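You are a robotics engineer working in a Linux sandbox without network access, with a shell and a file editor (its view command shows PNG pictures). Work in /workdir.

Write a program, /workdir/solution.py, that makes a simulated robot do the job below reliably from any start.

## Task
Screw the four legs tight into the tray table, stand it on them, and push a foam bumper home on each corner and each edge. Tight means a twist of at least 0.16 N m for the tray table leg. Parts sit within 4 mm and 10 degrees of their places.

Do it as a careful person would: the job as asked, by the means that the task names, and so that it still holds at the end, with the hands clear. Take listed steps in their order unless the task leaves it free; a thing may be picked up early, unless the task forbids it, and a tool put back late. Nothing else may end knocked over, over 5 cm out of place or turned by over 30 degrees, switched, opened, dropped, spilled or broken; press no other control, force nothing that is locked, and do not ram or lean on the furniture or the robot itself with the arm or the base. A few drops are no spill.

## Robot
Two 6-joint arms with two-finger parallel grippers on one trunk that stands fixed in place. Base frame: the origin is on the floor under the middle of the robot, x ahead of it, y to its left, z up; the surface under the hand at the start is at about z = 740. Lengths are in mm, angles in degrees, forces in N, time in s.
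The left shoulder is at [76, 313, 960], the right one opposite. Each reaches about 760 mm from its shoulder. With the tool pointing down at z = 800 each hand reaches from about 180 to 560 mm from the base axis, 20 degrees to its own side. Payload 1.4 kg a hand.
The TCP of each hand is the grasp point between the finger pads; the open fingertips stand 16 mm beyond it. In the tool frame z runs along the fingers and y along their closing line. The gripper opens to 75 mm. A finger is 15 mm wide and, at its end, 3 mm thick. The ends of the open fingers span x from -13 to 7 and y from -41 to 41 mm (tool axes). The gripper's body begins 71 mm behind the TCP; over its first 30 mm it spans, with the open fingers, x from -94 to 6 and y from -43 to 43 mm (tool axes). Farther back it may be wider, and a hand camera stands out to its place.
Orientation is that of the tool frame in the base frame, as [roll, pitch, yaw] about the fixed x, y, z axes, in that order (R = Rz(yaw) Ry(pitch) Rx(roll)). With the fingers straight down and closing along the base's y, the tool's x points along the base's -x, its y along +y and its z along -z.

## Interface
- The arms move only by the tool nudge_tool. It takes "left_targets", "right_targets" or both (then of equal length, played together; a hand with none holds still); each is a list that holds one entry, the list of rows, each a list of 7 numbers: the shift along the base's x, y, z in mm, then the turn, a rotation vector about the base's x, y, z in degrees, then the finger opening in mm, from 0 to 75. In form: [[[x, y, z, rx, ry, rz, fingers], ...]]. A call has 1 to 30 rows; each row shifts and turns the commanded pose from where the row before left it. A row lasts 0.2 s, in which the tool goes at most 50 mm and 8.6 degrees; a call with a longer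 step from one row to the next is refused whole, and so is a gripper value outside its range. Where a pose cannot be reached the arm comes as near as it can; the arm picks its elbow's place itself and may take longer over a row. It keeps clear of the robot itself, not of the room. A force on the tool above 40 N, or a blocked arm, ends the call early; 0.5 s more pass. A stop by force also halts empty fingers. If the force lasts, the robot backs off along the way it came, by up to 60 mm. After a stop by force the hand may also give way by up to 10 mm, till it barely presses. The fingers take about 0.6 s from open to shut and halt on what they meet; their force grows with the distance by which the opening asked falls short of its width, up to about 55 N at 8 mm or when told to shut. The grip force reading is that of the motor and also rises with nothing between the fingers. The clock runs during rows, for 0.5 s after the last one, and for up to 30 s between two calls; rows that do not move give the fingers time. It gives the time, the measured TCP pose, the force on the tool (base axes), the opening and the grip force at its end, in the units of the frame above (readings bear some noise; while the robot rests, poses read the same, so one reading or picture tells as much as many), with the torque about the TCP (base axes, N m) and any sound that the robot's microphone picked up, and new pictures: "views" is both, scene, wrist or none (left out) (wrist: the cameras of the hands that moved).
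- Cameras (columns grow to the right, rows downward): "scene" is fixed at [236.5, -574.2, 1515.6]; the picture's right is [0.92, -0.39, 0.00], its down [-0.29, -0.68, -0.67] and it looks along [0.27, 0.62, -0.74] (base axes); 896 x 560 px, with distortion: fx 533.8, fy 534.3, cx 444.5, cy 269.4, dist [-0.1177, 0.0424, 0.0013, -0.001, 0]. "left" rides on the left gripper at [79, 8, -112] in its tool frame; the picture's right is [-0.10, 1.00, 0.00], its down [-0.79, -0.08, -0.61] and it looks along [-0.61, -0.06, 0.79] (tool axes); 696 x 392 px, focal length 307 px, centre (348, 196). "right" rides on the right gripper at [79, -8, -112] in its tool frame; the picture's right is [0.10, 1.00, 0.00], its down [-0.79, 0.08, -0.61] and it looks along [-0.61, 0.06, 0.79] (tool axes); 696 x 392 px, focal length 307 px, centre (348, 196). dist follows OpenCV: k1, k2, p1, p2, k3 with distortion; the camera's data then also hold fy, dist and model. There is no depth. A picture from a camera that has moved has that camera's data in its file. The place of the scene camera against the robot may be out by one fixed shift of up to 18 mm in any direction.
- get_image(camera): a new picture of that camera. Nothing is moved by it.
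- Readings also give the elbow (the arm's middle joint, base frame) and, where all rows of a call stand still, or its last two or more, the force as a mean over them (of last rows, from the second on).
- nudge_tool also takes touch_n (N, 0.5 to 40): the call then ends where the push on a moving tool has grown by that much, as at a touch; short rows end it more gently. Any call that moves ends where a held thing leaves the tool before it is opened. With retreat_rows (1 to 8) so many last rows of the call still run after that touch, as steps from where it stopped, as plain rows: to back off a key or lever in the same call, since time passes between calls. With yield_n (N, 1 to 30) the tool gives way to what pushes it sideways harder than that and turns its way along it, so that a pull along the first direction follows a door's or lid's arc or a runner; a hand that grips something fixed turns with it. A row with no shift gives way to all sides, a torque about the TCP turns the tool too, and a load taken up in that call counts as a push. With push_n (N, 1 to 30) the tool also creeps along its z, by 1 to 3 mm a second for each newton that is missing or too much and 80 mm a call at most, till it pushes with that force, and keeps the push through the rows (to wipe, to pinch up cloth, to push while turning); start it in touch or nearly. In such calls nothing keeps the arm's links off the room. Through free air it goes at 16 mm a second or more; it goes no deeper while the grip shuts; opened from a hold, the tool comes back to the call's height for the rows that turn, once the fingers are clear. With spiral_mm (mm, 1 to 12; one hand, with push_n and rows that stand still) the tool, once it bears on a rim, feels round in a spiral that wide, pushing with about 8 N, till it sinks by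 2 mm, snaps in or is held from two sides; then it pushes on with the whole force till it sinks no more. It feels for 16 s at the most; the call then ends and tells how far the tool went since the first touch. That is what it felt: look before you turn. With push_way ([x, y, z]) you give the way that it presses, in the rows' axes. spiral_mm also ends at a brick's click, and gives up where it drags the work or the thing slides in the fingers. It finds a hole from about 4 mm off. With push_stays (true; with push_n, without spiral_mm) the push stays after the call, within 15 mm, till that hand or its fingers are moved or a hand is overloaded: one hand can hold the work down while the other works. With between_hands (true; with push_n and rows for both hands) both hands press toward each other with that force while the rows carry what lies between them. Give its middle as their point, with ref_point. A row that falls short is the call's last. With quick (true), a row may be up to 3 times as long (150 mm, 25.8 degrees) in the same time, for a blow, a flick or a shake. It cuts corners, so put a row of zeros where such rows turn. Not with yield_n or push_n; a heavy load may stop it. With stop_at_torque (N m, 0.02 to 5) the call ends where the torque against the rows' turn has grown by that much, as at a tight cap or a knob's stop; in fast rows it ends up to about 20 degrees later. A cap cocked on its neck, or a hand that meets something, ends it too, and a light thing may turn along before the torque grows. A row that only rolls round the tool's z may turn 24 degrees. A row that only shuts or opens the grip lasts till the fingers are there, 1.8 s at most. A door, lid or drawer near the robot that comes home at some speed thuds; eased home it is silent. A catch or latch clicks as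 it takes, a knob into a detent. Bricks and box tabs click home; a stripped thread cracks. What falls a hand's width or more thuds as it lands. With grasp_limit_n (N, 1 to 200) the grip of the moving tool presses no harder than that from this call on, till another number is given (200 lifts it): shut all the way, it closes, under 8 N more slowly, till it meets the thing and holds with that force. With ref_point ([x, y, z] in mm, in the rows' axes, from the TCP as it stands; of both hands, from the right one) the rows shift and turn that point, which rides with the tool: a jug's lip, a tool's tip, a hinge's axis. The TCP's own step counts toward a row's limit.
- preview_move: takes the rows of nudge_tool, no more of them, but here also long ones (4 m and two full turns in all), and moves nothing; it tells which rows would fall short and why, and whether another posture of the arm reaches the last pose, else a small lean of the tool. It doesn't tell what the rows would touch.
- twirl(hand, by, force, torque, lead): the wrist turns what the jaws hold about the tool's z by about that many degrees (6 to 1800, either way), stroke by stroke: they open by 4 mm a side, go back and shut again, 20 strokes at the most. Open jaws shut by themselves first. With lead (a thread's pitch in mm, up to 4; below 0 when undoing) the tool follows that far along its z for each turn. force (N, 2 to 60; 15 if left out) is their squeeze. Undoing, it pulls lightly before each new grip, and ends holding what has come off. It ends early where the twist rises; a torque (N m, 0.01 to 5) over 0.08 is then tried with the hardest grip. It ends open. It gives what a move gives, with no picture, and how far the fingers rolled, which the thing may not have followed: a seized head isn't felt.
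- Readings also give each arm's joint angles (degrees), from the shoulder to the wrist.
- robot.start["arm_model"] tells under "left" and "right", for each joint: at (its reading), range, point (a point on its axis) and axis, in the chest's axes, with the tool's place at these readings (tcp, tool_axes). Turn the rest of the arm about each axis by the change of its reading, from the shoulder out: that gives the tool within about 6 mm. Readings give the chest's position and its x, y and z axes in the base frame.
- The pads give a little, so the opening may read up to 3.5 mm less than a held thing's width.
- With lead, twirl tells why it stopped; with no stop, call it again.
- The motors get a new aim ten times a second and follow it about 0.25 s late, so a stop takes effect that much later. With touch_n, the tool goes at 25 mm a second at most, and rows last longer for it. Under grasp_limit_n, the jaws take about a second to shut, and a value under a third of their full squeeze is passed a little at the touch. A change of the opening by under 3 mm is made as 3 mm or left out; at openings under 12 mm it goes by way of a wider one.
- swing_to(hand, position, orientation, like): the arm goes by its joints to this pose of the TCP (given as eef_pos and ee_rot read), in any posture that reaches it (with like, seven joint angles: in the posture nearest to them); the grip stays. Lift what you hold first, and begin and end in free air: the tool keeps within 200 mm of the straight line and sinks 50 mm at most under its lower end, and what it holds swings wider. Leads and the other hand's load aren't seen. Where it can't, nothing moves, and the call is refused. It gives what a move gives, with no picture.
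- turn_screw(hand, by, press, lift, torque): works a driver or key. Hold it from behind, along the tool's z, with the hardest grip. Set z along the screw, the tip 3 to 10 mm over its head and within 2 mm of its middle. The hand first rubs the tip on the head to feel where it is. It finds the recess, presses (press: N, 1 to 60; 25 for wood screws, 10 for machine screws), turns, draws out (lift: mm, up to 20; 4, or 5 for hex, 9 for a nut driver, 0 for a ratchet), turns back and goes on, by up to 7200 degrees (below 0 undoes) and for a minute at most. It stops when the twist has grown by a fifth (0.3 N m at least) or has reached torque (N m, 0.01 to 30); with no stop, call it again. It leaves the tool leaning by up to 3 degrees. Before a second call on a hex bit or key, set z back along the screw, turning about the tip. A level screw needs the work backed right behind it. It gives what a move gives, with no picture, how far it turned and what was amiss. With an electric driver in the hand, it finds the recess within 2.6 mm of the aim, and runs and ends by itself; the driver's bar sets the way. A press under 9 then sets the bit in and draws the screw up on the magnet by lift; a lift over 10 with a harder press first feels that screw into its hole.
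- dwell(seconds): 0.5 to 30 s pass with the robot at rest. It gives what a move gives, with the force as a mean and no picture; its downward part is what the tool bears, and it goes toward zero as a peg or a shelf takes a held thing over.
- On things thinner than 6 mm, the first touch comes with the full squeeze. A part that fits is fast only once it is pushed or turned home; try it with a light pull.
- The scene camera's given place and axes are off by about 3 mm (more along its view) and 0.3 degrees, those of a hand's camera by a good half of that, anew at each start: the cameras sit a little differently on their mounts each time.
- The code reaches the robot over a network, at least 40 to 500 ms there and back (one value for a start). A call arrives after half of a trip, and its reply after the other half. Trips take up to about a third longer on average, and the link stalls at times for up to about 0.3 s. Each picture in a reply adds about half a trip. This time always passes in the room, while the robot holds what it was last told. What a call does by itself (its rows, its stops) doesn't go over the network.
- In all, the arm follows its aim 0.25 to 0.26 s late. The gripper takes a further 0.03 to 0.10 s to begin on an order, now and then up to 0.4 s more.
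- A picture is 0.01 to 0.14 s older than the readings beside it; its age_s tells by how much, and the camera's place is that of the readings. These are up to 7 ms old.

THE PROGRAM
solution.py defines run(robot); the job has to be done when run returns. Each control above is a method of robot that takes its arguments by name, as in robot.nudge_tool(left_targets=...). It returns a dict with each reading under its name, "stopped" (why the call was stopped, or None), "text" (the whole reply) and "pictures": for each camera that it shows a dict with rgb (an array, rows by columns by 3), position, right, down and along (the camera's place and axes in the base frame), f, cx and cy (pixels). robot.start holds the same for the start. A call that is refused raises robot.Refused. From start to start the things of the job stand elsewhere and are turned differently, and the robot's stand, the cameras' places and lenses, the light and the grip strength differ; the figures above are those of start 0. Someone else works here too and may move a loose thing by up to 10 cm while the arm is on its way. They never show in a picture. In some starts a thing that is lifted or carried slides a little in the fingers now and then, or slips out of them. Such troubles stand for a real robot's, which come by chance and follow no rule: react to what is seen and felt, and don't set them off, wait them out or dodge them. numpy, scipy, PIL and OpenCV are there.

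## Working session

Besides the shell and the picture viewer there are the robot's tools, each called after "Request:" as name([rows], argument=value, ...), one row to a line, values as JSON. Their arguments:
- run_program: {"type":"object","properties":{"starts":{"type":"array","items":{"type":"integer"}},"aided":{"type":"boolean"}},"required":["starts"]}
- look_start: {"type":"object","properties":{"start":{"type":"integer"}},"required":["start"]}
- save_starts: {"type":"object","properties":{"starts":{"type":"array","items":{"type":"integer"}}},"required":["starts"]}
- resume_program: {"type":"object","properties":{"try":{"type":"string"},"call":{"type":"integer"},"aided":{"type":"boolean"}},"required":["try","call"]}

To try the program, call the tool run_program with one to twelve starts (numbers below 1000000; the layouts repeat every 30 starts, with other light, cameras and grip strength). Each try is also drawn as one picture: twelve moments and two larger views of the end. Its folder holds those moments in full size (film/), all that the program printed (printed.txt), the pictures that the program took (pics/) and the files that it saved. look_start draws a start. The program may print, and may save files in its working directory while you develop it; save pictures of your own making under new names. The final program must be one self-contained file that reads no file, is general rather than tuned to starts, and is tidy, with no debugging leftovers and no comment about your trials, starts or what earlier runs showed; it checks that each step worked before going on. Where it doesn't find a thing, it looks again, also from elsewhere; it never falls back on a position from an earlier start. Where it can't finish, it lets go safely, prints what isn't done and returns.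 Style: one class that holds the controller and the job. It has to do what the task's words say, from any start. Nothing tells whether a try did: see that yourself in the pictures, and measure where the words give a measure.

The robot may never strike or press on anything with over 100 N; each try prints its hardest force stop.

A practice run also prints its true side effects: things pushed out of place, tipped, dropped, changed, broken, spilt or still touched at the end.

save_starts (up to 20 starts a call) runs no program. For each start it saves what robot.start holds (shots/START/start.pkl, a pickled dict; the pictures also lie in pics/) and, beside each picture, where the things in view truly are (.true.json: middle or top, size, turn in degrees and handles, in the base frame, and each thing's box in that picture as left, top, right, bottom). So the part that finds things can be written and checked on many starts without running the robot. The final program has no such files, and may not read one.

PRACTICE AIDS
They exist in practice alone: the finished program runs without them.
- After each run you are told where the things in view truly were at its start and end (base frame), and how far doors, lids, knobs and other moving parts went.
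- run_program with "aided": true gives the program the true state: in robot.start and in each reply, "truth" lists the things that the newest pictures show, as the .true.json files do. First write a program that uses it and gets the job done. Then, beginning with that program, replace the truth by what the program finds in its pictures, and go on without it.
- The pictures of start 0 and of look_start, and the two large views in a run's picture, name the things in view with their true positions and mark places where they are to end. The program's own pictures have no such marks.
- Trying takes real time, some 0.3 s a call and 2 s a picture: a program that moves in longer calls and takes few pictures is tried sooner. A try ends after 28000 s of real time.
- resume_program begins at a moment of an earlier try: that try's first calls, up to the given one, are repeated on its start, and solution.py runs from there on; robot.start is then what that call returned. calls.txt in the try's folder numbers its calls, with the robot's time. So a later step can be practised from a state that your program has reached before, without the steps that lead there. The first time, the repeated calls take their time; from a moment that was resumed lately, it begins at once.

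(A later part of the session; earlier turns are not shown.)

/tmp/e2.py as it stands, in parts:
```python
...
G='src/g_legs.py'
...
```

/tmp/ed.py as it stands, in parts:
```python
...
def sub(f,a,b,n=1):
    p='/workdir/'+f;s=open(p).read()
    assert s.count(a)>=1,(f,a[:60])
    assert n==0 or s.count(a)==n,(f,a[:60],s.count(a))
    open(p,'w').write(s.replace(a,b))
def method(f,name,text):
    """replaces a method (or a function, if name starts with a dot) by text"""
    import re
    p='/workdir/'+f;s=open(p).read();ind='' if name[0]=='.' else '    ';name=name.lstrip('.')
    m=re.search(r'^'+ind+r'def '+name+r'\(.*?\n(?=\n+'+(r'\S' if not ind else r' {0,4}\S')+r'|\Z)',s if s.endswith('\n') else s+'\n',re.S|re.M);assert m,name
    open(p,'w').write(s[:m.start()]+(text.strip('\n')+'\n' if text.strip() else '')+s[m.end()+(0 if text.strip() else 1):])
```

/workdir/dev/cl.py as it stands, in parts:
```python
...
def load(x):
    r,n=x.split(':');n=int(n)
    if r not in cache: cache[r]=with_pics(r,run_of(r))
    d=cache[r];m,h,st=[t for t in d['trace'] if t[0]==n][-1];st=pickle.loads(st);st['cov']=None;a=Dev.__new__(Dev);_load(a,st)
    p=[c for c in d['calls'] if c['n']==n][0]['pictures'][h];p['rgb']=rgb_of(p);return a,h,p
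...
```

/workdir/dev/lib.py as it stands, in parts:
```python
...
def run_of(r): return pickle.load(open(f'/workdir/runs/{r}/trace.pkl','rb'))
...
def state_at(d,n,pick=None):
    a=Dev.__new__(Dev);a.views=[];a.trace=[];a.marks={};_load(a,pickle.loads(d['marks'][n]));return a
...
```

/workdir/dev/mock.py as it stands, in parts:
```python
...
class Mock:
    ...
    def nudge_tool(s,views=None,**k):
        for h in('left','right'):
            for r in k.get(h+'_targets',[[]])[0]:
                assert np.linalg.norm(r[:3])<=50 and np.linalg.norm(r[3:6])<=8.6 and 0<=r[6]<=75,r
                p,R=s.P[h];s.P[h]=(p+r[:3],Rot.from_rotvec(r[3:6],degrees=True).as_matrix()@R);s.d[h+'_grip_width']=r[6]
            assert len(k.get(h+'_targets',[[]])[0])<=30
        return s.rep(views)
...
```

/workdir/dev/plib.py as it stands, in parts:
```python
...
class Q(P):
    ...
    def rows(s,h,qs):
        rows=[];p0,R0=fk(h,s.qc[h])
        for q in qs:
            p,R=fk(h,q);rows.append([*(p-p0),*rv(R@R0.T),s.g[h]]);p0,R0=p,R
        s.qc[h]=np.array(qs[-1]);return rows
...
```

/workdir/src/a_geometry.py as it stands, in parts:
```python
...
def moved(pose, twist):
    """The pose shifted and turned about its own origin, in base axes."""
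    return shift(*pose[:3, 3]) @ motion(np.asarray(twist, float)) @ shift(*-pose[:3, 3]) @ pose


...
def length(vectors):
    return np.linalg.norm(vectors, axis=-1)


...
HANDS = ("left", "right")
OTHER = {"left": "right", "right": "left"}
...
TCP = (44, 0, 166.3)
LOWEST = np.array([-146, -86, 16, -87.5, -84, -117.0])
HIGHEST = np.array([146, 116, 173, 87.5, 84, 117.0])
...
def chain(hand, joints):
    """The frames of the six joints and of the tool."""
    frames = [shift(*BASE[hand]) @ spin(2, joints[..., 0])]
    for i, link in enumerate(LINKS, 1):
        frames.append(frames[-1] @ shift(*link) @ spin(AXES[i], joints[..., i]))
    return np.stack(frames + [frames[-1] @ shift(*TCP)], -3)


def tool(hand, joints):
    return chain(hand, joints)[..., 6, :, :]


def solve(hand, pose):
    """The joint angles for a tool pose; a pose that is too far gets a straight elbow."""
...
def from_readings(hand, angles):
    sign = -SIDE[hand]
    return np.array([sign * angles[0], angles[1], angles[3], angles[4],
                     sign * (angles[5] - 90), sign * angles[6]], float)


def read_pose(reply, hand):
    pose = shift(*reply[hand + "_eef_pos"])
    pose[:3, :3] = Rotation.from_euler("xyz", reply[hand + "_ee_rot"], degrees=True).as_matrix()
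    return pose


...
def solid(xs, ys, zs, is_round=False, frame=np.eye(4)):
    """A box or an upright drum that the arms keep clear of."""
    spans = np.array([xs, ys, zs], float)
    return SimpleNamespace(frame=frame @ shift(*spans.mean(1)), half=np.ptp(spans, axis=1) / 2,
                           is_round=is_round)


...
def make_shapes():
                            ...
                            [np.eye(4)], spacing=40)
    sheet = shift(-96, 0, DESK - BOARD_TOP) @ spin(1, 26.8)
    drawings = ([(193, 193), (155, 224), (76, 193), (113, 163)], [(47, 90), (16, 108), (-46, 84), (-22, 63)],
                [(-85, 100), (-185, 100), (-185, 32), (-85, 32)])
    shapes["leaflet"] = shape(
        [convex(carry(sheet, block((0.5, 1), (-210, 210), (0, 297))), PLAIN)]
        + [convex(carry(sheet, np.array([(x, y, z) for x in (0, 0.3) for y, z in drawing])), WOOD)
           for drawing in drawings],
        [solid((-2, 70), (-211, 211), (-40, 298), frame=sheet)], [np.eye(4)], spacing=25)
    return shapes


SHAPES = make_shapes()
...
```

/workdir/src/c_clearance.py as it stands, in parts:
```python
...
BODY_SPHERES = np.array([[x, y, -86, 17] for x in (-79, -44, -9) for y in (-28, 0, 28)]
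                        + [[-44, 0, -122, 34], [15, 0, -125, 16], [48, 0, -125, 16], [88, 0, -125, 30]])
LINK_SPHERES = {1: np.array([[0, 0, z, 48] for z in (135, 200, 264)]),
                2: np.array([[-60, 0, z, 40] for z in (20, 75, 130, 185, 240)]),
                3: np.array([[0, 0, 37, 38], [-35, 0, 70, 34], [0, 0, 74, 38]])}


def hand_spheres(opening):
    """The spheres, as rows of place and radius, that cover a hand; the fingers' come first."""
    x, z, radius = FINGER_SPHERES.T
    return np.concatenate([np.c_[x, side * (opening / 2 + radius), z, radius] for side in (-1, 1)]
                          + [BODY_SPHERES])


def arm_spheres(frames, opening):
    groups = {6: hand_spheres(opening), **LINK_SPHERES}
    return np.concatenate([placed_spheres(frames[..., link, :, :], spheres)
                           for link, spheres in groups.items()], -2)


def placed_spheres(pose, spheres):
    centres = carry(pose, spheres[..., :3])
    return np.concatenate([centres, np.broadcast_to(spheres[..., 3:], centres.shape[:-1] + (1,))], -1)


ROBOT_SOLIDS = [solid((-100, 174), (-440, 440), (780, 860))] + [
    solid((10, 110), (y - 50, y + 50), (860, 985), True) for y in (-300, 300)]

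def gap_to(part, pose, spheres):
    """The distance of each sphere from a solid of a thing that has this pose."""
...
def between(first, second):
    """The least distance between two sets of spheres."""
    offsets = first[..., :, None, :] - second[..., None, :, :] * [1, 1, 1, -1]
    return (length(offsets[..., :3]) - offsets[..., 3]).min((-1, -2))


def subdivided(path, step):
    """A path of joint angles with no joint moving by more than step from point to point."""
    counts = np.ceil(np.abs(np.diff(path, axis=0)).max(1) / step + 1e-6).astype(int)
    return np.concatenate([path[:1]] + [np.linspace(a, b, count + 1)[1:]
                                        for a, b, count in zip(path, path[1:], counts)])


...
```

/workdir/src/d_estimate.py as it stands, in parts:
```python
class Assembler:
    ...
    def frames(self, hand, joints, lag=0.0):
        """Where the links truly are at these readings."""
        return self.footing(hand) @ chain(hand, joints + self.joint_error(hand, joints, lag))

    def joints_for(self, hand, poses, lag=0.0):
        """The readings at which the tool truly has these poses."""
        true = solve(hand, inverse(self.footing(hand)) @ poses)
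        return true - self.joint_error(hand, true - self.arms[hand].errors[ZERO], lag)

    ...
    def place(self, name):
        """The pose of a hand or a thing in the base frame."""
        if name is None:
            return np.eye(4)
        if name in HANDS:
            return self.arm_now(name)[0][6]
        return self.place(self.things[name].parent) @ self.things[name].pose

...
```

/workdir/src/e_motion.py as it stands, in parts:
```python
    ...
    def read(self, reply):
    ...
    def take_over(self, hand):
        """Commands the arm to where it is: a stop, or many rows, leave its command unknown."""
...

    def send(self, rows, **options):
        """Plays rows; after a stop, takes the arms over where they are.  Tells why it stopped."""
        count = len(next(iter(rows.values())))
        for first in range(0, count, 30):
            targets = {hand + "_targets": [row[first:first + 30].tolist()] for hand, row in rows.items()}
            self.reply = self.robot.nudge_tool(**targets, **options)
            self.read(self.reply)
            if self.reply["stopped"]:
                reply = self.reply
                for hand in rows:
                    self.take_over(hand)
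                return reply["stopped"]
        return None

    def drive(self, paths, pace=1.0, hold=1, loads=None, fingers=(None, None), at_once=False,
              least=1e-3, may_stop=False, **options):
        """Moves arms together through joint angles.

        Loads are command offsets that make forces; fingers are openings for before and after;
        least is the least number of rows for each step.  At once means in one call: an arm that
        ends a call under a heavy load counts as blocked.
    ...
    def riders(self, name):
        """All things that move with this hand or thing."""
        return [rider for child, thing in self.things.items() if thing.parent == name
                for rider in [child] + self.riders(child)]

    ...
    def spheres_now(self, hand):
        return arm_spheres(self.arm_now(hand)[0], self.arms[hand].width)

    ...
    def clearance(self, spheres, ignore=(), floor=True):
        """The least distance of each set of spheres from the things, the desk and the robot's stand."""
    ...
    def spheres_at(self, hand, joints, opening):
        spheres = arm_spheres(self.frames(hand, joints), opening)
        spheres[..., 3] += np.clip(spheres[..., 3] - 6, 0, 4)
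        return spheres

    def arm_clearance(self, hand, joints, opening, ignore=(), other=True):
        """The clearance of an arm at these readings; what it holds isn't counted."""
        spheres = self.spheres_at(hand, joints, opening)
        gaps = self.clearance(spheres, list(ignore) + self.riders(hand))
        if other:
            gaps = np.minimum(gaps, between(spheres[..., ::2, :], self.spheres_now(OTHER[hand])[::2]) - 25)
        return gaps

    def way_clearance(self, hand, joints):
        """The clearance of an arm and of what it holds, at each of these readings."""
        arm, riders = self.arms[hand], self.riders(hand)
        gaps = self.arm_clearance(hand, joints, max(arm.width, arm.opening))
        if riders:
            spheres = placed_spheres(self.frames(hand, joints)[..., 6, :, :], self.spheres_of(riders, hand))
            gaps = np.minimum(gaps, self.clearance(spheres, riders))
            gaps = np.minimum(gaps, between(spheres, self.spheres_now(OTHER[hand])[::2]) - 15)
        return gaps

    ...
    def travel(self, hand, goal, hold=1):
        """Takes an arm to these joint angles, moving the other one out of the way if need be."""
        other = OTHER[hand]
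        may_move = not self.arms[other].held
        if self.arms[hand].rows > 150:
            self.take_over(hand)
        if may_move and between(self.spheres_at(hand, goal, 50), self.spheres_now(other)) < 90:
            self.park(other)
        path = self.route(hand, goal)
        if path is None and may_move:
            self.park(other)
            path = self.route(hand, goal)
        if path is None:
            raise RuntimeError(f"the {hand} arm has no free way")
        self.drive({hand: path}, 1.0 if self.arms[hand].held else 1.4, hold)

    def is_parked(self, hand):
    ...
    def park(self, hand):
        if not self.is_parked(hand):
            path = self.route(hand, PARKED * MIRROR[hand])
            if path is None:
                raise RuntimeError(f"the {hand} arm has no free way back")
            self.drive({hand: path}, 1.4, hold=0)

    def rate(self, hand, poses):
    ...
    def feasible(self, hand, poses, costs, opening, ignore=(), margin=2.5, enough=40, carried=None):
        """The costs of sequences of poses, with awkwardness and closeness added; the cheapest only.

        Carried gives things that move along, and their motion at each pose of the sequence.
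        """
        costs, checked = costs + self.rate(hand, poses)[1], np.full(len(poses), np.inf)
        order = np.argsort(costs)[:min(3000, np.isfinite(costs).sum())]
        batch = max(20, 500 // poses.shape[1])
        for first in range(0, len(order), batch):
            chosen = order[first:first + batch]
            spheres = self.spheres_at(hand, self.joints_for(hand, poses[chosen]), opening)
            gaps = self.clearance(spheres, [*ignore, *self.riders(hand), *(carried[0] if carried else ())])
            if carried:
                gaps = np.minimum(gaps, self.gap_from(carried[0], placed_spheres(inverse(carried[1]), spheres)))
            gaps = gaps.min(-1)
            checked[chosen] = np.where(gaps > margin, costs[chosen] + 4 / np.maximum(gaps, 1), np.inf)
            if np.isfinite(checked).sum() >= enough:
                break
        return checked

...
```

View /workdir/pics/o.png

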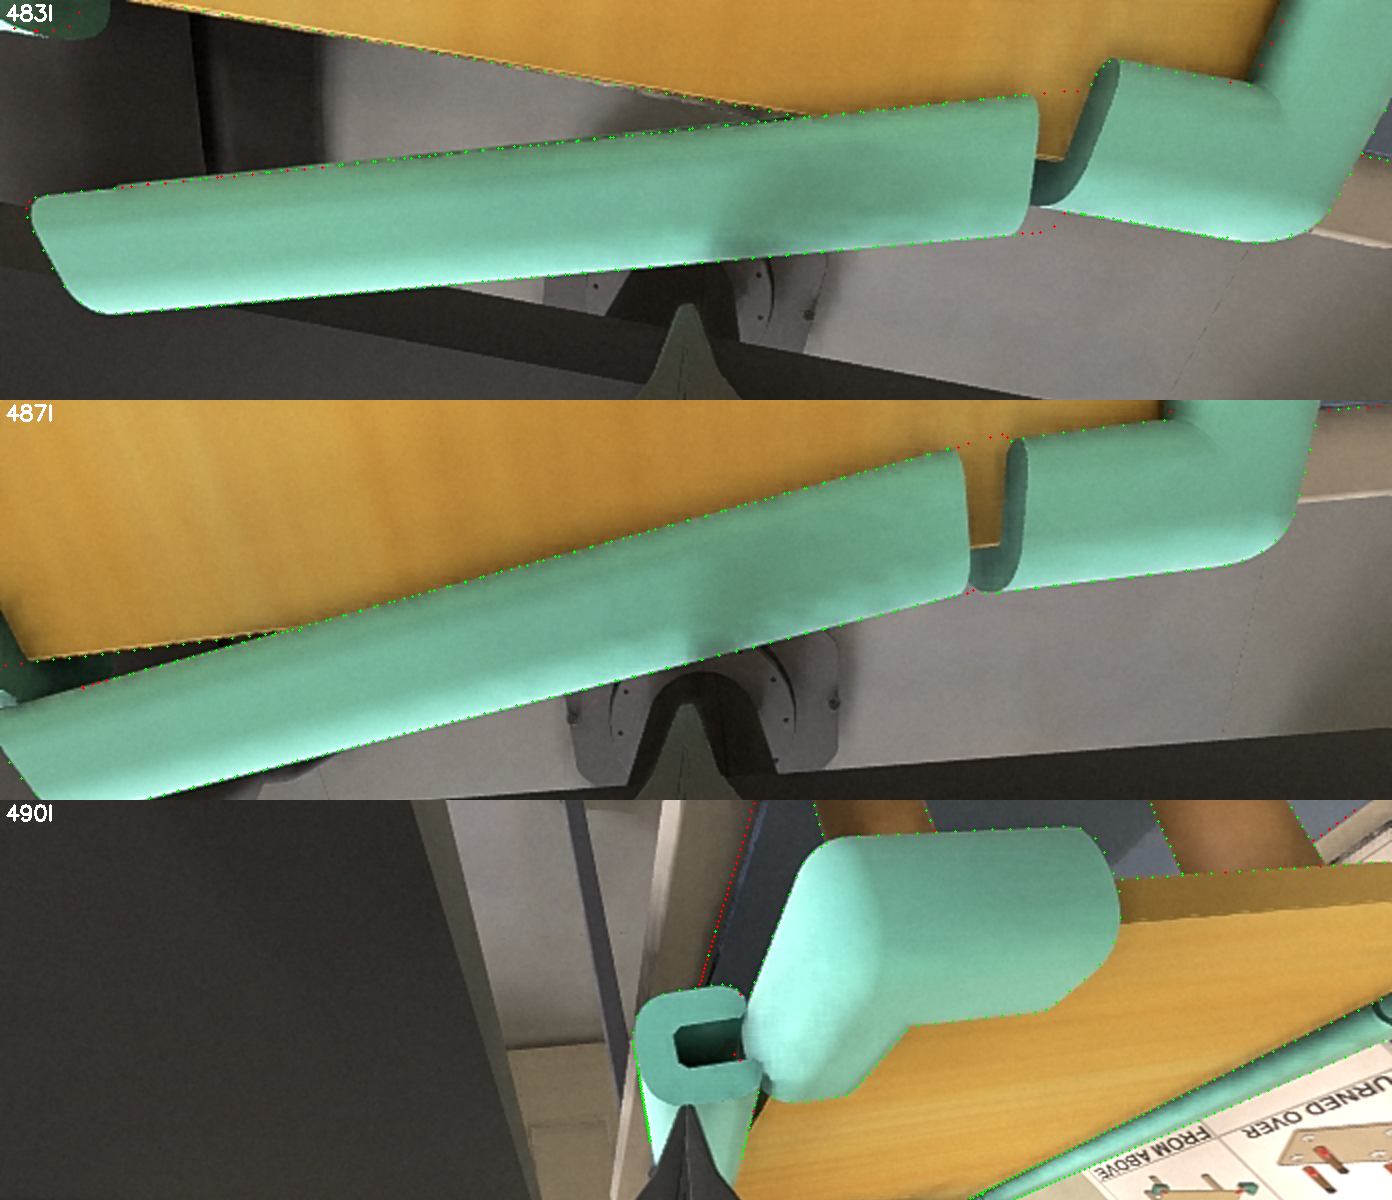

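```bash
cd /workdir; cp -r src dev/src_3; cat > dev/body3.py <<'E'
exec(open('/workdir/dev/lib.py').read())
np.set_printoptions(precision=0,suppress=True,linewidth=220)
EV,OK=pickle.load(open('/tmp/ev.pkl','rb'))
near=length(tool('left',OK[:,0])[:,:3,3]-tool('right',OK[:,1])[:,:3,3])<420
O=OK[near][::3]
base=dict(LINK_SPHERES)
for extra in ([-58,0,72,34],[-65,0,72,38],[-75,0,60,38],[-75,0,80,38],[-65,0,40,38],[-65,0,100,38]):
    LINK_SPHERES[3]=np.r_[base[3],[extra]]
    g=[between(arm_spheres(chain(e[2],e[4]),30),arm_spheres(chain(OTHER[e[2]],e[5]),10))+0*e[8] for e in EV if e[3]=='arm' and 'start8' not in e[0]]
    ok=np.sort(np.concatenate([between(arm_spheres(chain('left',O[i:i+500,0]),20),arm_spheres(chain('right',O[i:i+500,1]),20)) for i in range(0,len(O),500)]))
    lean=[between(arm_spheres(chain('left',np.array(a,float)),30),arm_spheres(chain('right',np.array(b,float)),0)) for a,b in (([-35,68,18,77,20,51],[62,7,119,25,27,19]),([-33,66,19,80,19,52],[54,16,106,31,0,-29]),([-32,70,17,81,20,53],[61,10,120,7,22,-5]))]
    print(extra,np.array(g),'ok',ok[[0,3,10,30,100]],'lean',np.array(lean))
LINK_SPHERES.update(base)
for r,n,h in(('053_start1',492,'left'),('053_start9',613,'left'),('053_start4',333,'right'),('053_start4',318,'left')):
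    d=run_of(r);m=max(k for k in d['marks'] if k<n);a=state_at(d,m);c=[c for c in d['calls'] if c['n']==n][0];p=[c for c in d['calls'] if c['n']==n-1][0]
    P=read_pose(p,h);rows=np.array(c['call'][1][h+'_targets'][0]);out=[]
    for row in rows: P=moved(P,row[:6]);out.append(P)
    print(r,n,'before',from_readings(h,p[h+'_joint angles']),'after',from_readings(h,c[h+'_joint angles']),'other',from_readings(OTHER[h],c[OTHER[h]+'_joint angles']))
    for P in out[-4:]:
        S=arm_spheres(a.frames(h,solve(h,P)),c[h+'_grip_width']);G={f'robot{i}':gap_to(x,np.eye(4),S) for i,x in enumerate(ROBOT_SOLIDS)}
        for nm,t in a.things.items():
            for x in SHAPES[t.kind].solids[:1]: G[nm]=gap_to(x,a.place(nm),S)
        Q=arm_spheres(a.frames(OTHER[h],from_readings(OTHER[h],c[OTHER[h]+'_joint angles'])),20)
        G['other']=(length(S[:,None,:3]-Q[:,:3])-S[:,None,3]-Q[:,3]).min(1)
        U=placed_spheres(a.frames(h,solve(h,P))[1],np.array([[0,0,z,40] for z in (0,50,100,150,200)]));G['own']=np.r_[(length(S[:47,None,:3]-U[:,:3])-S[:47,None,3]-U[:,3]).min(1)]
        print('   ',P[:3,3],[(k,int(np.argmin(v)),round(v.min())) for k,v in sorted(G.items(),key=lambda kv:kv[1].min())[:3]])
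E
python3 dev/body3.py
```

```text
[-58, 0, 72, 34] [ 20. -32.  -3.   7.   2.  36.  35.  44.  34.  33.  47.  -1.  36.] ok [-1. 16. 29. 36. 50.] lean [50. 22. 32.]
[-65, 0, 72, 38] [ 20. -32. -13.  -3.  -6.  25.  24.  34.  30.  24.  37.  -1.  26.] ok [-8.  3. 22. 28. 42.] lean [41. 11. 32.]
[-75, 0, 60, 38] [  6. -32. -16. -14. -20.  19.  21.  30.  30.  15.  30.  -1.  23.] ok [-14.   4.  11.  22.  34.] lean [38.  4. 32.]
[-75, 0, 80, 38] [ 16. -32. -25.  -8.  -5.  14.  12.  22.  18.  17.  30.  -1.  15.] ok [-8.  1. 14. 21. 34.] lean [28.  2. 31.]
[-65, 0, 40, 38] [  4. -32.   5.  -6. -22.  36.  41.  46.  34.  17.  31.  -1.  40.] ok [-9.  7. 19. 26. 38.] lean [53. 19. 32.]
[-65, 0, 100, 38] [  2. -32. -16.   8.  15.  23.  17.  21.  17.  27.  40.  -1.  19.] ok [-3.  6. 19. 29. 41.] lean [23. 14. 24.]
053_start1 492 before [-29. -41. 154.  33.  23.  38.] after [-29. -41. 155.  32.  23.  38.] other [ 27.  25.  98.  55. -35.  12.]
    [211. 178. 877.] [('corner bumper 4', 17, 16), ('long bumper 2', 0, 18), ('tray', 19, 27)]
    [204. 177. 875.] [('long bumper 2', 0, 18), ('corner bumper 4', 31, 23), ('robot2', 46, 28)]
    [204. 177. 875.] [('long bumper 2', 0, 18), ('corner bumper 4', 31, 23), ('robot2', 46, 28)]
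053_start9 613 before [-39. -34. 151.  23. -17. -24.] after [-39. -34. 152.  21. -18. -24.] other [ 43.  38.  74.  47. -15.  51.]
    [264. 173. 891.] [('short bumper 1', 17, 6), ('own', 46, 18), ('corner bumper 2', 10, 18)]
    [259. 179. 887.] [('own', 46, 12), ('short bumper 1', 0, 13), ('robot2', 46, 19)]
    [259. 179. 887.] [('own', 46, 12), ('short bumper 1', 0, 13), ('robot2', 46, 19)]
053_start4 333 before [-31. -16. 112.  69.   0.   3.] after [ 50.  11. 119.  18.  28.  39.] other [-31.  56.  35.  70.  26.  53.]
    [378. -38. 896.] [('tray', 46, 8), ('robot0', 46, 54), ('leg 1', 46, 56)]
    [352.   4. 890.] [('tray', 22, -7), ('robot0', 46, 30), ('leg 1', 28, 37)]
    [326.  34. 884.] [('tray', 25, -8), ('leg 1', 8, 12), ('robot0', 46, 13)]
    [307.  43. 877.] [('tray', 7, -9), ('leg 1', 8, -3), ('robot0', 46, 9)]
053_start4 318 before [-33.  67.  18.  83.  18.  53.] after [ 15.  27. 112.  46.  20. 106.] other [ 54.  15. 106.  31.   0. -29.]
    [395. 374. 777.] [('tray', 33, 2), ('leg 3', 33, 34), ('corner bumper 2', 8, 35)]
    [381. 371. 767.] [('tray', 36, 4), ('leg 3', 33, 31), ('corner bumper 2', 11, 34)]
    [376. 369. 768.] [('tray', 36, 3), ('leg 3', 33, 30), ('corner bumper 2', 28, 35)]
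    [376. 369. 768.] [('tray', 36, 3), ('leg 3', 33, 30), ('corner bumper 2', 28, 35)]
```

```bash
cd /workdir; grep -E "tray|MISHAP" runs/053_start2/log.txt | awk '{n=substr($1,2)+0; if (n>505) print}' | cut -c1-170 | head -12; grep -E "tray|MISHAP" runs/053_start9/log.txt | awk '{n=substr($1,2)+0; if (n>625) print}' | cut -c1-170 | head -8; sed -n '/^def seeds/,/^def slot/p' src/b_pictures.py; cat dev/cl.py | head -20
```

```text
[507 1403] MISHAP the long bumper 2 has come off the rim ['next_step', 'next_bumper_step', 'push_home', 'find_on_rim']
[527 1453] MISHAP the long bumper 2 was not found ['next_step', 'find']
[529 1456] MARK find tray
[531 1460]     cand tray 0.56 -1576 [ 297.2 -133.8  755.1] [-0. -0.  1.] [-0.1 -1.  -0. ] 642/0.03 48/0.00 212/0.04 148/0.00 56/0.00 85/0.00 343/0.00 229/0.04 126/0.08 21
[531 1460]     cand tray 0.5 -1970 [ 269.9 -129.5  754.9] [-0.  0.  1.] [-0.3  1.  -0. ] 608/0.00 128/0.00 151/0.00 318/0.06 196/0.00 53/0.00 248/0.00 278/0.02 220/0.00 3
[531 1460]   search tray False
[534 1470]     cand tray 0.57 -3283 [ 341.  -127.1  755. ] [-0. -0.  1.] [-1.  -0.1 -0. ] 514/0.19 76/0.00 281/0.22 360/0.00 136/0.00 250/0.03 345/0.00 35/0.00 566/0.26 2
[534 1470]     cand tray 0.65 -2591 [290.4 -96.7 754.8] [-0. -0.  1.] [-0.2  1.   0. ] 659/0.17 123/0.00 86/0.02 283/0.29 236/0.00 50/0.00 217/0.03 292/0.02 497/0.00 126/
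[534 1470]     cand tray 0.72 -2357 [307.8 -71.1 861.6] [ 0.9  0.4 -0.3] [0.2 0.1 1. ] 365/0.00 25/0.00 236/0.00 425/0.00 424/0.03 424/0.04 142/0.04 557/0.03 28/0.00 270/
[534 1470]   search tray False
[536 1477]     cand tray 0.62 -4559 [195.3   5.3 755.2] [-0.  0.  1.] [-0.6 -0.8 -0. ] 614/0.05 275/0.00 275/0.00 101/0.00 173/0.00 394/0.03 243/0.06 228/0.00 283/0.00 66
[536 1477]     cand tray 0.67 -3158 [232.9 -31.5 861.6] [-0.6  0.7 -0.3] [ 0.2 -0.2 -1. ] 485/0.07 88/0.00 259/0.00 243/0.03 96/0.00 438/0.00 546/0.00 597/0.01 34/0.18 95
[629 1832] MISHAP the short bumper 1 has come off the rim ['next_step', 'next_bumper_step', 'push_home', 'find_on_rim']
[651 1907] MISHAP the short bumper 1 was not found ['next_step', 'find']
[653 1913] MARK find tray
[655 1918]     cand tray 0.57 -2422 [366.1   5.4 755.4] [-0. -0.  1.] [ 0.6 -0.8 -0. ] 410/0.01 437/0.01 604/0.00 439/0.01 163/0.06 79/0.01 68/0.00 155/0.00 350/0.13 250/
[655 1918]     cand tray 0.53 -2096 [332.9  -3.8 755.6] [-0.  0.  1.] [ 0.  1. -0.] 507/0.00 674/0.00 251/0.00 290/0.00 68/0.05 63/0.06 138/0.03 88/0.00 228/0.00 264/0.04
[655 1918]     cand tray 0.62 -1192 [316.3 -38.8 755.6] [0. 0. 1.] [ 1.   0.1 -0. ] 280/0.00 624/0.36 653/0.00 94/0.00 107/0.04 57/0.00 179/0.01 133/0.00
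[655 1918]   search tray False
[657 1923]     cand tray 0.69 -3481 [345.   60.7 755.5] [0. 0. 1.] [ 1.   0.3 -0. ] 198/0.00 594/0.00 518/0.00 401/0.00 261/0.00 73/0.07 74/0.00 320/0.00 214/0.00 197/0.0
def seeds(views, kind, height):
    """Spots over the desk where the views show a kind's main colour."""
    if kind.spacing > 24:
        spots = np.stack(grid(np.arange(280, 1000, 20), np.arange(-300, 400, 20)), -1)
        return np.c_[spots, np.full(len(spots), height)]
    cells = [np.zeros((0, 2))]
    for view in views:
        solid_colour = ndimage.binary_erosion(view.colours == kind.colours[0], iterations=2)
        pixels = np.argwhere(solid_colour[::3, ::3])[:, ::-1] * 3.0
        directions, origin = rays(view, view.camera, pixels), view.camera[:3, 3]
        directions = directions[directions[:, 2] < -0.1]
        spots = (origin + directions * (height - origin[2]) / directions[:, 2:])[:, :2]
        cells.append(np.round(spots[(np.abs(spots - [560, 50]) < [440, 720]).all(1)] / kind.spacing))
    spots = np.unique(np.concatenate(cells), axis=0) * kind.spacing
    return np.c_[spots, np.full(len(spots), height)]


def match(views, kind, poses, strictness=1.0, every=1):
    """For each pose, how much the views speak for a thing of this kind there, and how much shows."""
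    points, expected = carry(poses, kind.probes[:len(kind.probes) // every]), kind.probe_colours
    table = np.where(WORTH < 0, WORTH * strictness, WORTH).astype(np.float32)
    worth = count = 0
    for view in views:
        local = carry(inverse(view.camera), points.reshape(-1, 3)).reshape(points.shape).astype(np.float32)
        pixels = view.focal * local[..., :2] / np.maximum(local[..., 2:], 1) + view.centre.astype(np.float32)
        seen = colours_at(view, pixels)
        seen[(sample(view.depths, pixels / 4 - 0.375, smooth=False) < local[..., 2] - 8)
             | (local[..., 2] < 20)] = HIDDEN
        worth = worth + table[expected[:seen.shape[-1]], seen].mean(-1)
        count = count + (seen != HIDDEN).mean(-1)
    return worth, count


def distinct(poses, scores, count, apart, is_round):
    """The indices of the best poses, with those left out that lie near a better one."""
    marks = np.concatenate([poses[:, :3, 3], 40 * poses[:, :3, 2 if is_round else 1]], -1)
    chosen, scores = [], scores.copy()
    while len(chosen) < count and np.isfinite(scores.max()):
        chosen.append(np.argmax(scores))
        scores[np.abs(marks - marks[chosen[-1]]).max(1) < apart] = -np.inf
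    return chosen


def best_matches(views, kind, starts, spread, random):
    """Refines the most promising of the starting poses; gives a few of them with their scores."""
    def merit(poses, strictness, every=1):
        worth, shown = match(views, kind, poses, strictness, every)
        return worth / (shown + (1.5 if kind.spacing < 20 else 20))

    poses, is_round = starts, kind is SHAPES["leg"]
    scores = np.concatenate([merit(part, 0.4, 2) for part in np.array_split(starts, len(starts) // 3000 + 1)])
    for share, keep, count, strictness in ((1, 60, 30, 0.5), (1, 30, 50, 0.8), (0.7, 16, 70, 1),
                                           (0.5, 8, 90, 1), (0.3, 6, 90, 1), (0.15, 4, 90, 1)):
        tries = np.repeat(poses[distinct(poses, scores, keep, 1.5 * kind.spacing, is_round), None], count, 1)
        steps = random.normal(size=tries.shape[:2] + (6,)) * spread * share
        steps[:, 0] = 0
        turns = Rotation.from_rotvec(steps[..., 3:].reshape(-1, 3), degrees=True).as_matrix()
        tries[..., :3, :3] = turns.reshape(-1, count, 3, 3) @ tries[..., :3, :3]
        tries[..., :3, 3] += steps[..., :3]
        scores = merit(tries, strictness)
        poses, scores = tries[np.arange(len(tries)), scores.argmax(1)], scores.max(1)
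    chosen = distinct(poses, scores, 3, kind.spacing, is_round)
    poses = poses[[i for i in chosen if scores[i] > 0.7 * scores.max()]]
    worth, shown = match(views, kind, poses)
    return poses, worth / (shown + 0.4)


def slot_shadow(views, pose, half):
"""cl.py RUN:n ... class maps"""
exec(open('/workdir/dev/lib.py').read())
PAL=np.array([[200,200,200],[200,90,30],[90,220,90],[0,200,255],[0,60,220],[40,40,40],[120,0,120]],np.uint8)
cache={}
def load(x):
    r,n=x.split(':');n=int(n)
    if r not in cache: cache[r]=with_pics(r,run_of(r))
    d=cache[r];m,h,st=[t for t in d['trace'] if t[0]==n][-1];st=pickle.loads(st);st['cov']=None;a=Dev.__new__(Dev);_load(a,st)
    p=[c for c in d['calls'] if c['n']==n][0]['pictures'][h];p['rgb']=rgb_of(p);return a,h,p
if sys.argv[0].endswith('cl.py'):
    ims=[]
    for x in sys.argv[1:]:
        a,h,p=load(x);v=a.view_of(h,p);ims.append(np.hstack([p['rgb'][...,::-1],PAL[v.colours]]))
    cv2.imwrite('pics/o.png',cv2.resize(np.vstack(ims),None,fx=.7,fy=.7,interpolation=cv2.INTER_AREA))
def views_at(r,mark,ns):
    """the state at a mark, with the views of these calls"""
    out=[]
    for n in ns:
        b,h,p=load(f'{r}:{n}');out.append(b.view_of(h,p))
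    a=state_at(cache[r],mark)
```

```bash
cd /workdir; cat > /tmp/e1.py <<'E'
exec(open('/workdir/dev/ed.py').read())
sub('src/a_geometry.py','LOWEST = np.array([-146, -86, 16,','LOWEST = np.array([-146, -86, 25,')
sub('src/a_geometry.py','''[solid((-2, 70), (-211, 211), (-40, 298), frame=sheet)], [np.eye(4)], spacing=25)''',
'''[solid((-2, 70), (-211, 211), (-40, 298), frame=sheet), solid((-20, 0), (-225, 225), (70, 315), frame=sheet)],
        [np.eye(4)], spacing=25)''')
sub('src/c_clearance.py','''[0, 0, 74, 38]])}
''','''[0, 0, 74, 38], [-70, 0, 88, 38]])}
SHOULDER_SPHERES = np.array([[0, 0, 0, 62], [0, 0, 70, 44], [0, 0, 135, 44], [0, 0, 200, 44]])
ARM_GAP = 38.0
''')
sub('src/c_clearance.py','''ROBOT_SOLIDS = [solid((-100, 174), (-440, 440), (780, 860))] + [
''','''ROBOT_SOLIDS = [solid((-100, 174), (-440, 440), (780, 860)), solid((-95, -5), (-45, 45), (860, 2000), True)] + [
''')
sub('src/c_clearance.py','''def subdivided(''','''def gap_to_self(hand, joints):
    """How far a hand at these readings stays from its own shoulder and from the robot's stand."""
    frames = chain(hand, joints)
    spheres = placed_spheres(frames[..., 6, :, :], np.vstack([BODY_SPHERES, [0, 0, 6, 8]]))
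    return np.min([between(spheres, placed_spheres(frames[..., 1, :, :], SHOULDER_SPHERES))]
                  + [gap_to(part, np.eye(4), spheres).min(-1) for part in ROBOT_SOLIDS], 0)


def subdivided(''')
f='src/e_motion.py'
method(f,'send','''    def send(self, rows, **options):
        """Plays rows, and tells why they were cut short if they were; both arms are then taken over."""
        count = len(next(iter(rows.values())))
        for first in range(0, count, 30):
            targets = {hand + "_targets": [row[first:first + 30].tolist()] for hand, row in rows.items()}
            self.reply = self.robot.nudge_tool(**targets, **options)
            self.read(self.reply)
            trouble = self.reply["stopped"] or "out of reach" * ("out of reach" in self.reply["text"])
            if not trouble and first + 30 >= count and any(self.is_astray(hand) for hand in rows):
                trouble = "the arm didn't follow"
            if trouble:
                for hand in HANDS if self.reply["stopped"] else rows:
                    self.take_over(hand)
                return trouble
        return None

    def is_astray(self, hand):
        arm = self.arms[hand]
        return not arm.load.any() and np.abs(arm.aim - arm.joints).max() > 12
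''')
sub(f,'''    def arm_clearance(self, hand, joints, opening, ignore=(), other=True):''','''    def spheres_taken(self, hand):
        """The room that an arm takes up, and where the robot itself believes it to be."""
        arm = self.arms[hand]
        return np.concatenate([self.spheres_now(hand), arm_spheres(chain(hand, arm.command), arm.width)])[SPARSE]

    def arm_clearance(self, hand, joints, opening, ignore=(), other=True):''')
sub(f,'''        return np.concatenate([self.spheres_now(hand), arm_spheres(chain(hand, arm.command), arm.width)])[SPARSE]
''','''        return np.concatenate([self.spheres_now(hand)[SPARSE], arm_spheres(chain(hand, arm.command), arm.width)[SPARSE]])
''')
sub(f,'''        gaps = self.clearance(spheres, list(ignore) + self.riders(hand))
        if other:
            gaps = np.minimum(gaps, between(spheres[..., ::2, :], self.spheres_now(OTHER[hand])[::2]) - 25)
''','''        gaps = np.minimum(self.clearance(spheres, list(ignore) + self.riders(hand)), gap_to_self(hand, joints) + 10)
        if other:
            gaps = np.minimum(gaps, between(spheres[..., SPARSE, :], self.spheres_taken(OTHER[hand])) - ARM_GAP + 10)
''')
sub(f,'''between(spheres, self.spheres_now(OTHER[hand])[::2]) - 15)''','''between(spheres, self.spheres_now(OTHER[hand])[SPARSE]) - 15)''')
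sub('src/c_clearance.py','''ARM_GAP = 38.0
''','''ARM_GAP, SPARSE = 38.0, np.r_[0, 7, 12, 15, 17, 24, 29, 32, 34, 36, 40, 42:59]
''')
sub(f,'''        self.drive({hand: path}, 1.0 if self.arms[hand].held else 1.4, hold)
''','''        self.follow(hand, path, hold)

    def follow(self, hand, path, hold):
        """Goes along a route, the slower the nearer it comes to something."""
        joints = np.vstack([self.arms[hand].joints, path])
        steps = length(np.diff(self.spheres_at(hand, joints, 0)[:, [0, 34, 46], :3], axis=0)).max(1)
        gaps = ndimage.minimum_filter1d(self.way_clearance(hand, joints), 3)[1:]
        pace = 1.0 if self.arms[hand].held else 1.4
        self.drive({hand: path}, pace, hold, least=pace * steps / np.interp(gaps, (3, 12, 22), (12, 25, 80)) + 1e-3)
''')
sub(f,'''            self.drive({hand: path}, 1.4, hold=0)
''','''            self.follow(hand, path, 0)
''')
sub(f,'''            spheres = self.spheres_at(hand, self.joints_for(hand, poses[chosen]), opening)
            gaps = self.clearance(spheres, [*ignore, *self.riders(hand), *(carried[0] if carried else ())])
''','''            joints = self.joints_for(hand, poses[chosen])
            spheres = self.spheres_at(hand, joints, opening)
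            gaps = self.clearance(spheres, [*ignore, *self.riders(hand), *(carried[0] if carried else ())])
            gaps = np.minimum(gaps, gap_to_self(hand, joints) - 4)
''')
E
python3 /tmp/e1.py; cat dev/ed.py; python3 - <<'E'
exec(open('/workdir/dev/lib.py').read())
S=arm_spheres(chain('left',np.zeros(6)),30);print(len(S));print(hand_spheres(30)[SPARSE[SPARSE<47]])
print(gap_to_self('left',np.array([[-29,-41,154,33,23,38.],[-39,-34,151,23,-17,-24],[24,-37,151,68,40,81],[37,-28,135,69,38,8],[35,-15,100,80,0,0],[-49,-1,127,56,-2,37],[-9,-11,138,51,30,35],[-88,33,91,59,-17,77]])),gap_to_self('right',np.array([[80,3,119,45,14,85.],[80,-8,132,34,-4,84],[63,26,117,28,20,77]])))
E
```

```text
import sys
def sub(f,a,b,n=1):
    p='/workdir/'+f;s=open(p).read()
    assert s.count(a)>=1,(f,a[:60])
    assert n==0 or s.count(a)==n,(f,a[:60],s.count(a))
    open(p,'w').write(s.replace(a,b))
def method(f,name,text):
    """replaces a method (or a function, if name starts with a dot) by text"""
    import re
    p='/workdir/'+f;s=open(p).read();ind='' if name[0]=='.' else '    ';name=name.lstrip('.')
    m=re.search(r'^'+ind+r'def '+name+r'\(.*?\n(?=\n+'+(r'\S' if not ind else r' {0,4}\S')+r'|\Z)',s if s.endswith('\n') else s+'\n',re.S|re.M);assert m,name
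    open(p,'w').write(s[:m.start()]+(text.strip('\n')+'\n' if text.strip() else '')+s[m.end()+(0 if text.strip() else 1):])
59
[[  -2.   -16.6   14.     1.6]
 [  -7.   -17.8  -12.     2.8]
 [ -42.   -26.   -50.    11. ]
 [ -64.   -26.   -64.    11. ]
 [  -2.    16.6   14.     1.6]
 [  -7.    17.8  -12.     2.8]
 [ -42.    26.   -50.    11. ]
 [ -64.    26.   -64.    11. ]
 [ -79.   -28.   -86.    17. ]
 [ -79.    28.   -86.    17. ]
 [  -9.   -28.   -86.    17. ]
 [  -9.    28.   -86.    17. ]
 [ -44.     0.  -122.    34. ]
 [  15.     0.  -125.    16. ]
 [  48.     0.  -125.    16. ]
 [  88.     0.  -125.    30. ]]
[  1.2   6.1 -19.4 -23.7  49.5  43.4  -1.2   0.7] [-28.3 -35.3 -11.8]
```

```bash
cd /workdir; grep -n "gap_to_self\|spheres_taken\|def follow\|is_astray" src/*.py | cut -c1-150; cat src/h_*.py
```

```text
src/c_clearance.py:54:def gap_to_self(hand, joints):
src/e_motion.py:66:            if not trouble and first + 30 >= count and any(self.is_astray(hand) for hand in rows):
src/e_motion.py:74:    def is_astray(self, hand):
src/e_motion.py:241:    def spheres_taken(self, hand):
src/e_motion.py:249:        gaps = np.minimum(self.clearance(spheres, list(ignore) + self.riders(hand)), gap_to_self(hand, joints) + 10)
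src/e_motion.py:251:            gaps = np.minimum(gaps, between(spheres[..., SPARSE, :], self.spheres_taken(OTHER[hand])) - ARM_GAP + 10)
src/e_motion.py:311:    def follow(self, hand, path, hold):
src/e_motion.py:350:            gaps = np.minimum(gaps, gap_to_self(hand, joints) - 4)

    # ---------------------------------------------------------------------- turning the table over

    def across(self):
        """The tray's pose, turned by half a turn if need be so that its x axis points to the left."""
        return self.place("tray") @ spin(2, 0 if self.place("tray")[1, 0] > 0 else 180)

    def holders(self):
        return [hand for hand in HANDS if self.arms[hand].held]

    def carry_table(self, motions, shares):
        """The hands that hold the table take it through these motions, bearing these shares of its weight."""
        hands = self.holders()
        weights = np.multiply.outer(shares, Z) * TABLE_WEIGHT / len(hands)
        middle = np.mean([self.place(hand)[:3, 3] for hand in hands], 0)
        levers = motions[:, :3, :3] @ (carry(self.place("tray"), TABLE_CENTRE)[0] - middle)
        self.exert({hand: (motions @ self.place(hand), weights, np.cross(levers, weights) / 1000)
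                    for hand in hands}, 0.4, 2, at_once=True)
        for hand in hands:
            self.show("carry", hand)
            L("   miss", self.arms[hand].aim - self.arms[hand].joints, self.arms[hand].load, self.truth_near(middle, "top"))

    def watch_table(self, spread, frame=None):
        """Looks at the table, which is being held and may have moved by this much."""
        self.loosen("tray", spread, frame)
        if min(self.arms[hand].width for hand in self.holders()) < 4:
            raise RuntimeError("the table slipped out of the fingers")
        supports = [self.absorb(view) for view in self.pictures(*self.holders())]
        L("   table", self.place("tray")[:3, 3], np.arccos(self.place("tray")[2, 2]) / RAD, self.errs(["tray"]), self.lowest("tray"))
        return any(self.is_seen("tray", support) for support in supports)

    def plan_tipping(self):
        """The hands lift the table by its far legs and turn with it, then let the legs pivot in the pads."""
        table, board = self.across(), self.place("board")
        outward, best = -table[:3, 1], None
        legs = [max(LEGS, key=lambda name: self.place(name)[:3, 3] @ (outward + SIDE[hand] * table[:3, 0]))
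                for hand in HANDS]
        for rigid, spare in zip(*grid((65, 55), (10, 35, 60))):
            angles = np.r_[0, np.linspace(0, rigid, 6), np.linspace(rigid, ON_EDGE, 6), ON_EDGE]
            poses = rolling(table, -angles)
            feet = carry(inverse(board) @ poses[-1], block((-117, 117), [81], [137]))[:, 0].min()
            slide = (spare - BOARD_HALF[0] - feet) * np.minimum(angles / rigid, 1)
            lifts = np.r_[0, 0, 8, 16, 16, 16, 16, np.zeros(7)]
            motions = shift(*np.outer(outward, slide) + np.outer(Z, lifts)) @ poses @ inverse(table)
            first, last = grid(np.arange(-20, 41, 5), np.arange(0, 61, 5))
            leans = first[:, None] + np.minimum(angles, rigid)
            leans += (last - leans[:, -1])[:, None] * np.maximum(angles - rigid, 0) / (ON_EDGE - rigid)
            ways = {}
            for hand, name in zip(HANDS, legs):
                hinges = (motions @ self.place(name) @ shift(0, 0, LEG_HALF - 45))[:, :3, 3]
                ways[hand] = shift(*hinges.T) @ pointing_down(heading(outward), leans)
                ways[hand][:, [0, -1]] = ways[hand][:, [0, -1]] @ WITHDRAWING[1]
            costs = (first - last + 60) / 60 + (65 - rigid) / 20 + 8 / spare
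            plan = self.plan_both_hands(legs, ways, dict.fromkeys(HANDS, costs), motions)
            if plan and (best is None or plan.cost < best.cost):
                best = plan
        return best

    def tilt(self):
        return np.arccos(np.clip(self.place("tray")[2, 2], -1, 1)) / RAD

    def tip_onto_edge(self, plan):
        """Tips the table toward the robot till it rests on a long edge and two feet."""
        self.take_table(plan, 200)
        self.attach("tray", "left")
        self.carry_table(plan.motions[1:7], [0.5, 1, 1, 1, 1, 1])
        self.watch_table((3, 1, 3, 1, 4, 1), self.place("left"))
        self.carry_table(shift(0, 0, [-3 - self.lowest("tray")[1]]), [0])
        self.attach("tray", None)
        self.send({hand: self.finger_row(hand, 0) for hand in HANDS}, grasp_limit_n=16)
        for share in (0.45, 0.65, 1, 1):
            self.touches_ground("tray")
            table, tilt = self.across(), self.tilt()
            shares = np.linspace(0, share, 5)[1:]
            poses = rolling(table, -shares * (ON_EDGE - tilt))
            along, edge = table[:3, 0], carry(table, TABLE_SECTION)[3]
            weight = np.cross(carry(poses, TABLE_CENTRE)[:, 0] - edge, Z) @ along * TABLE_WEIGHT / 2
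            moves = {}
            for hand in HANDS:
                now = self.place(hand)
                hinges = carry(poses @ inverse(table), now[None, :3, 3])[:, 0]
                turn = difference(plan.ways[hand][-2], now)[3:] @ along * np.r_[0, 0, 0, along]
                radial = np.cross(np.cross(along, hinges - edge), along)
                forces = (np.cross(along, radial) * ((weight - PIVOT_FRICTION) / length(radial) ** 2)[:, None]
                          - 2 * unit(radial))
                tools = np.array([moved(shift(*hinge - now[:3, 3]) @ now, turn * part)
                                  for hinge, part in zip(hinges, shares)])
                moves[hand] = tools, forces, along * PIVOT_FRICTION / 1000
            self.exert(moves, 0.3, 2)
            for hand in HANDS:
                self.show("tip", hand)
                L("   miss", difference(moves[hand][0][-1], self.place(hand)), self.truth_near(edge, "top"))
            self.things["tray"].pose = poses[-1] @ inverse(table) @ self.place("tray")
            is_seen = self.watch_table((2, 4, 2, 4, 0.5, 1), poses[-1] @ shift(0, 115, 0))
            if is_seen and self.tilt() > ON_EDGE - 3:
                break
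        self.relax(*HANDS)
        for hand in HANDS:
            self.release(hand, LEG_OPENING + 10)
        self.loosen("tray", (3, 3, 0, 0, 0, 1))
        self.confirm("tray")

    def standing_costs(self, tables):
        """The table should stand across and near, with room beside it to pick the bumpers up."""
        costs = (((tables[:, 0, 3] - 360) / 35) ** 2 + np.abs(tables[:, 1, 3]) / 400
                 + np.abs(wrapped(heading(tables[:, :3, 0]) - 90, 180)) / 8)
        for name in BUMPERS:
            middle = carry(inverse(tables) @ self.place(name), SHAPES[self.things[name].kind].probes).mean(1)
            room = length(np.maximum(np.abs(middle[:, :2]) - TRAY_HALF[:2], 0))
            costs += (np.maximum((54 if name in CORNERS else 76) - room, 0) / 10) ** 2
        return costs

    def plan_standing(self):
        """One hand pinches the slab's top edge, carries the table to its place and rolls it onto its feet."""
        table, board = self.across(), self.place("board")
        table = table @ spin(2, 0 if table[2, 1] < 0 else 180)
        angles = np.r_[np.full(4, self.tilt()), 115, 125, 135, 145, 152, 160, 180, 180]
        shares, lifts = np.r_[0, 0, 0, 0.25, 0.5, 0.75, 0.95, np.ones(5)], np.r_[0, 0, 40, 45, 45, 35, 15, np.zeros(5)]
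        poses = shift(0, 0, lifts) @ rolling(table, self.tilt() - angles)
        spot, angle, roll = grid((-25, 0, 25), np.arange(-50, 51, 10), (90, -90))
        pinches = shift(spot, 14 - TRAY_HALF[1], 0) @ spin(2, angle - 90) @ spin(1, -90) @ spin(2, roll)
        x, y, turn = grid(board[0, 3] + np.arange(-87, 60, 12), board[1, 3] + np.arange(-60, 81, 7),
                          wrapped(90 - heading(table[:3, 0]), 180) + np.arange(-20, 21, 10))
        wishes = self.standing_costs(shift(x, y, 0) @ spin(2, heading(table[:3, 0]) + turn))
        parts, best = self.table_parts(), None
        spheres = self.spheres_of(parts)[::2]
        for i in np.argsort(wishes)[:300]:
            if best and wishes[i] + 2 > best.cost:
                break
            turned = poses.copy()
            turned[:, :3, :3] = (spin(2, turn[i] * shares) @ poses)[:, :3, :3]
            path = carry(spin(2, turn[i]), poses[:, :3, 3] - poses[-1, :3, 3])[:, :2] + [x[i], y[i]]
            turned[:, :2, 3] = poses[0, :2, 3] + np.outer(shares, path[7] - poses[0, :2, 3])
            turned[7:, :2, 3] = path[7:]
            motions = turned @ inverse(table)
            feet = carry(inverse(board) @ turned[-1], STUDS)[:, :2]
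            if ((np.abs(feet) > BOARD_HALF - 19).any()
                    or self.clearance(placed_spheres(motions[2:], spheres), parts, floor=False).min() < 8):
                continue
            ways = motions @ (table @ pinches)[:, None]
            ways[:, -2:, :3, :3] = ways[:, -3:-2, :3, :3]
            ways[:, [0, -1]] = ways[:, [0, -1]] @ WITHDRAWING[1]
            for hand in HANDS:
                costs = self.feasible(hand, ways, wishes[i] + np.abs(spot) / 25 + (angle / 50) ** 2,
                                      GRASP_OPENING, parts, 3, 10, (parts, motions))
                if costs.min() < (best.cost if best else np.inf):
                    best = SimpleNamespace(hand=hand, way=ways[np.argmin(costs)], poses=motions @ self.place("tray"),
                                           cost=costs.min())
        return best

    def tip_onto_feet(self, plan):
        hand = plan.hand
        self.reach(hand, "tray", inverse(plan.poses[0]) @ plan.way[1], GRASP_OPENING)
        self.clasp(hand, "tray", 12)
        self.attach("tray", hand)
        self.watch_table((2, 0.5, 2, 1, 2, 1), self.place(hand))
        self.carry_table(plan.poses[1:10] @ inverse(self.place("tray")), [0.5, 1, 1, 1, 1, 0.9, 0.4, 0.2, 0.25])
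        self.watch_table((2, 0.5, 2, 1, 2, 1), self.place(hand))
        self.attach("tray", None)
        self.touches_ground("tray")
        table = self.place("tray")
        table = table @ spin(2, 0 if table[2, 1] < 0 else 180)
        motions = rolling(table, (self.tilt() - 180) * np.linspace(0.25, 1, 4)) @ inverse(table)
        tools = np.tile(self.place(hand), (4, 1, 1))
        tools[:, :3, 3] = (motions @ tools)[:, :3, 3] + np.outer([1, 0.6, 0.2, 0], 8 * Z)
        self.exert({hand: (tools, np.outer([1, 1, 1, 0], 3 * Z))}, 0.3, 2, fingers=(38, None))
        self.things["tray"].pose = motions[-1] @ self.place("tray")
        self.loosen("tray", (5, 5, 3, 2, 2, 3))
        self.stands_upright("tray")
        self.release(hand, GRASP_OPENING + 5)
        self.confirm("tray")
```

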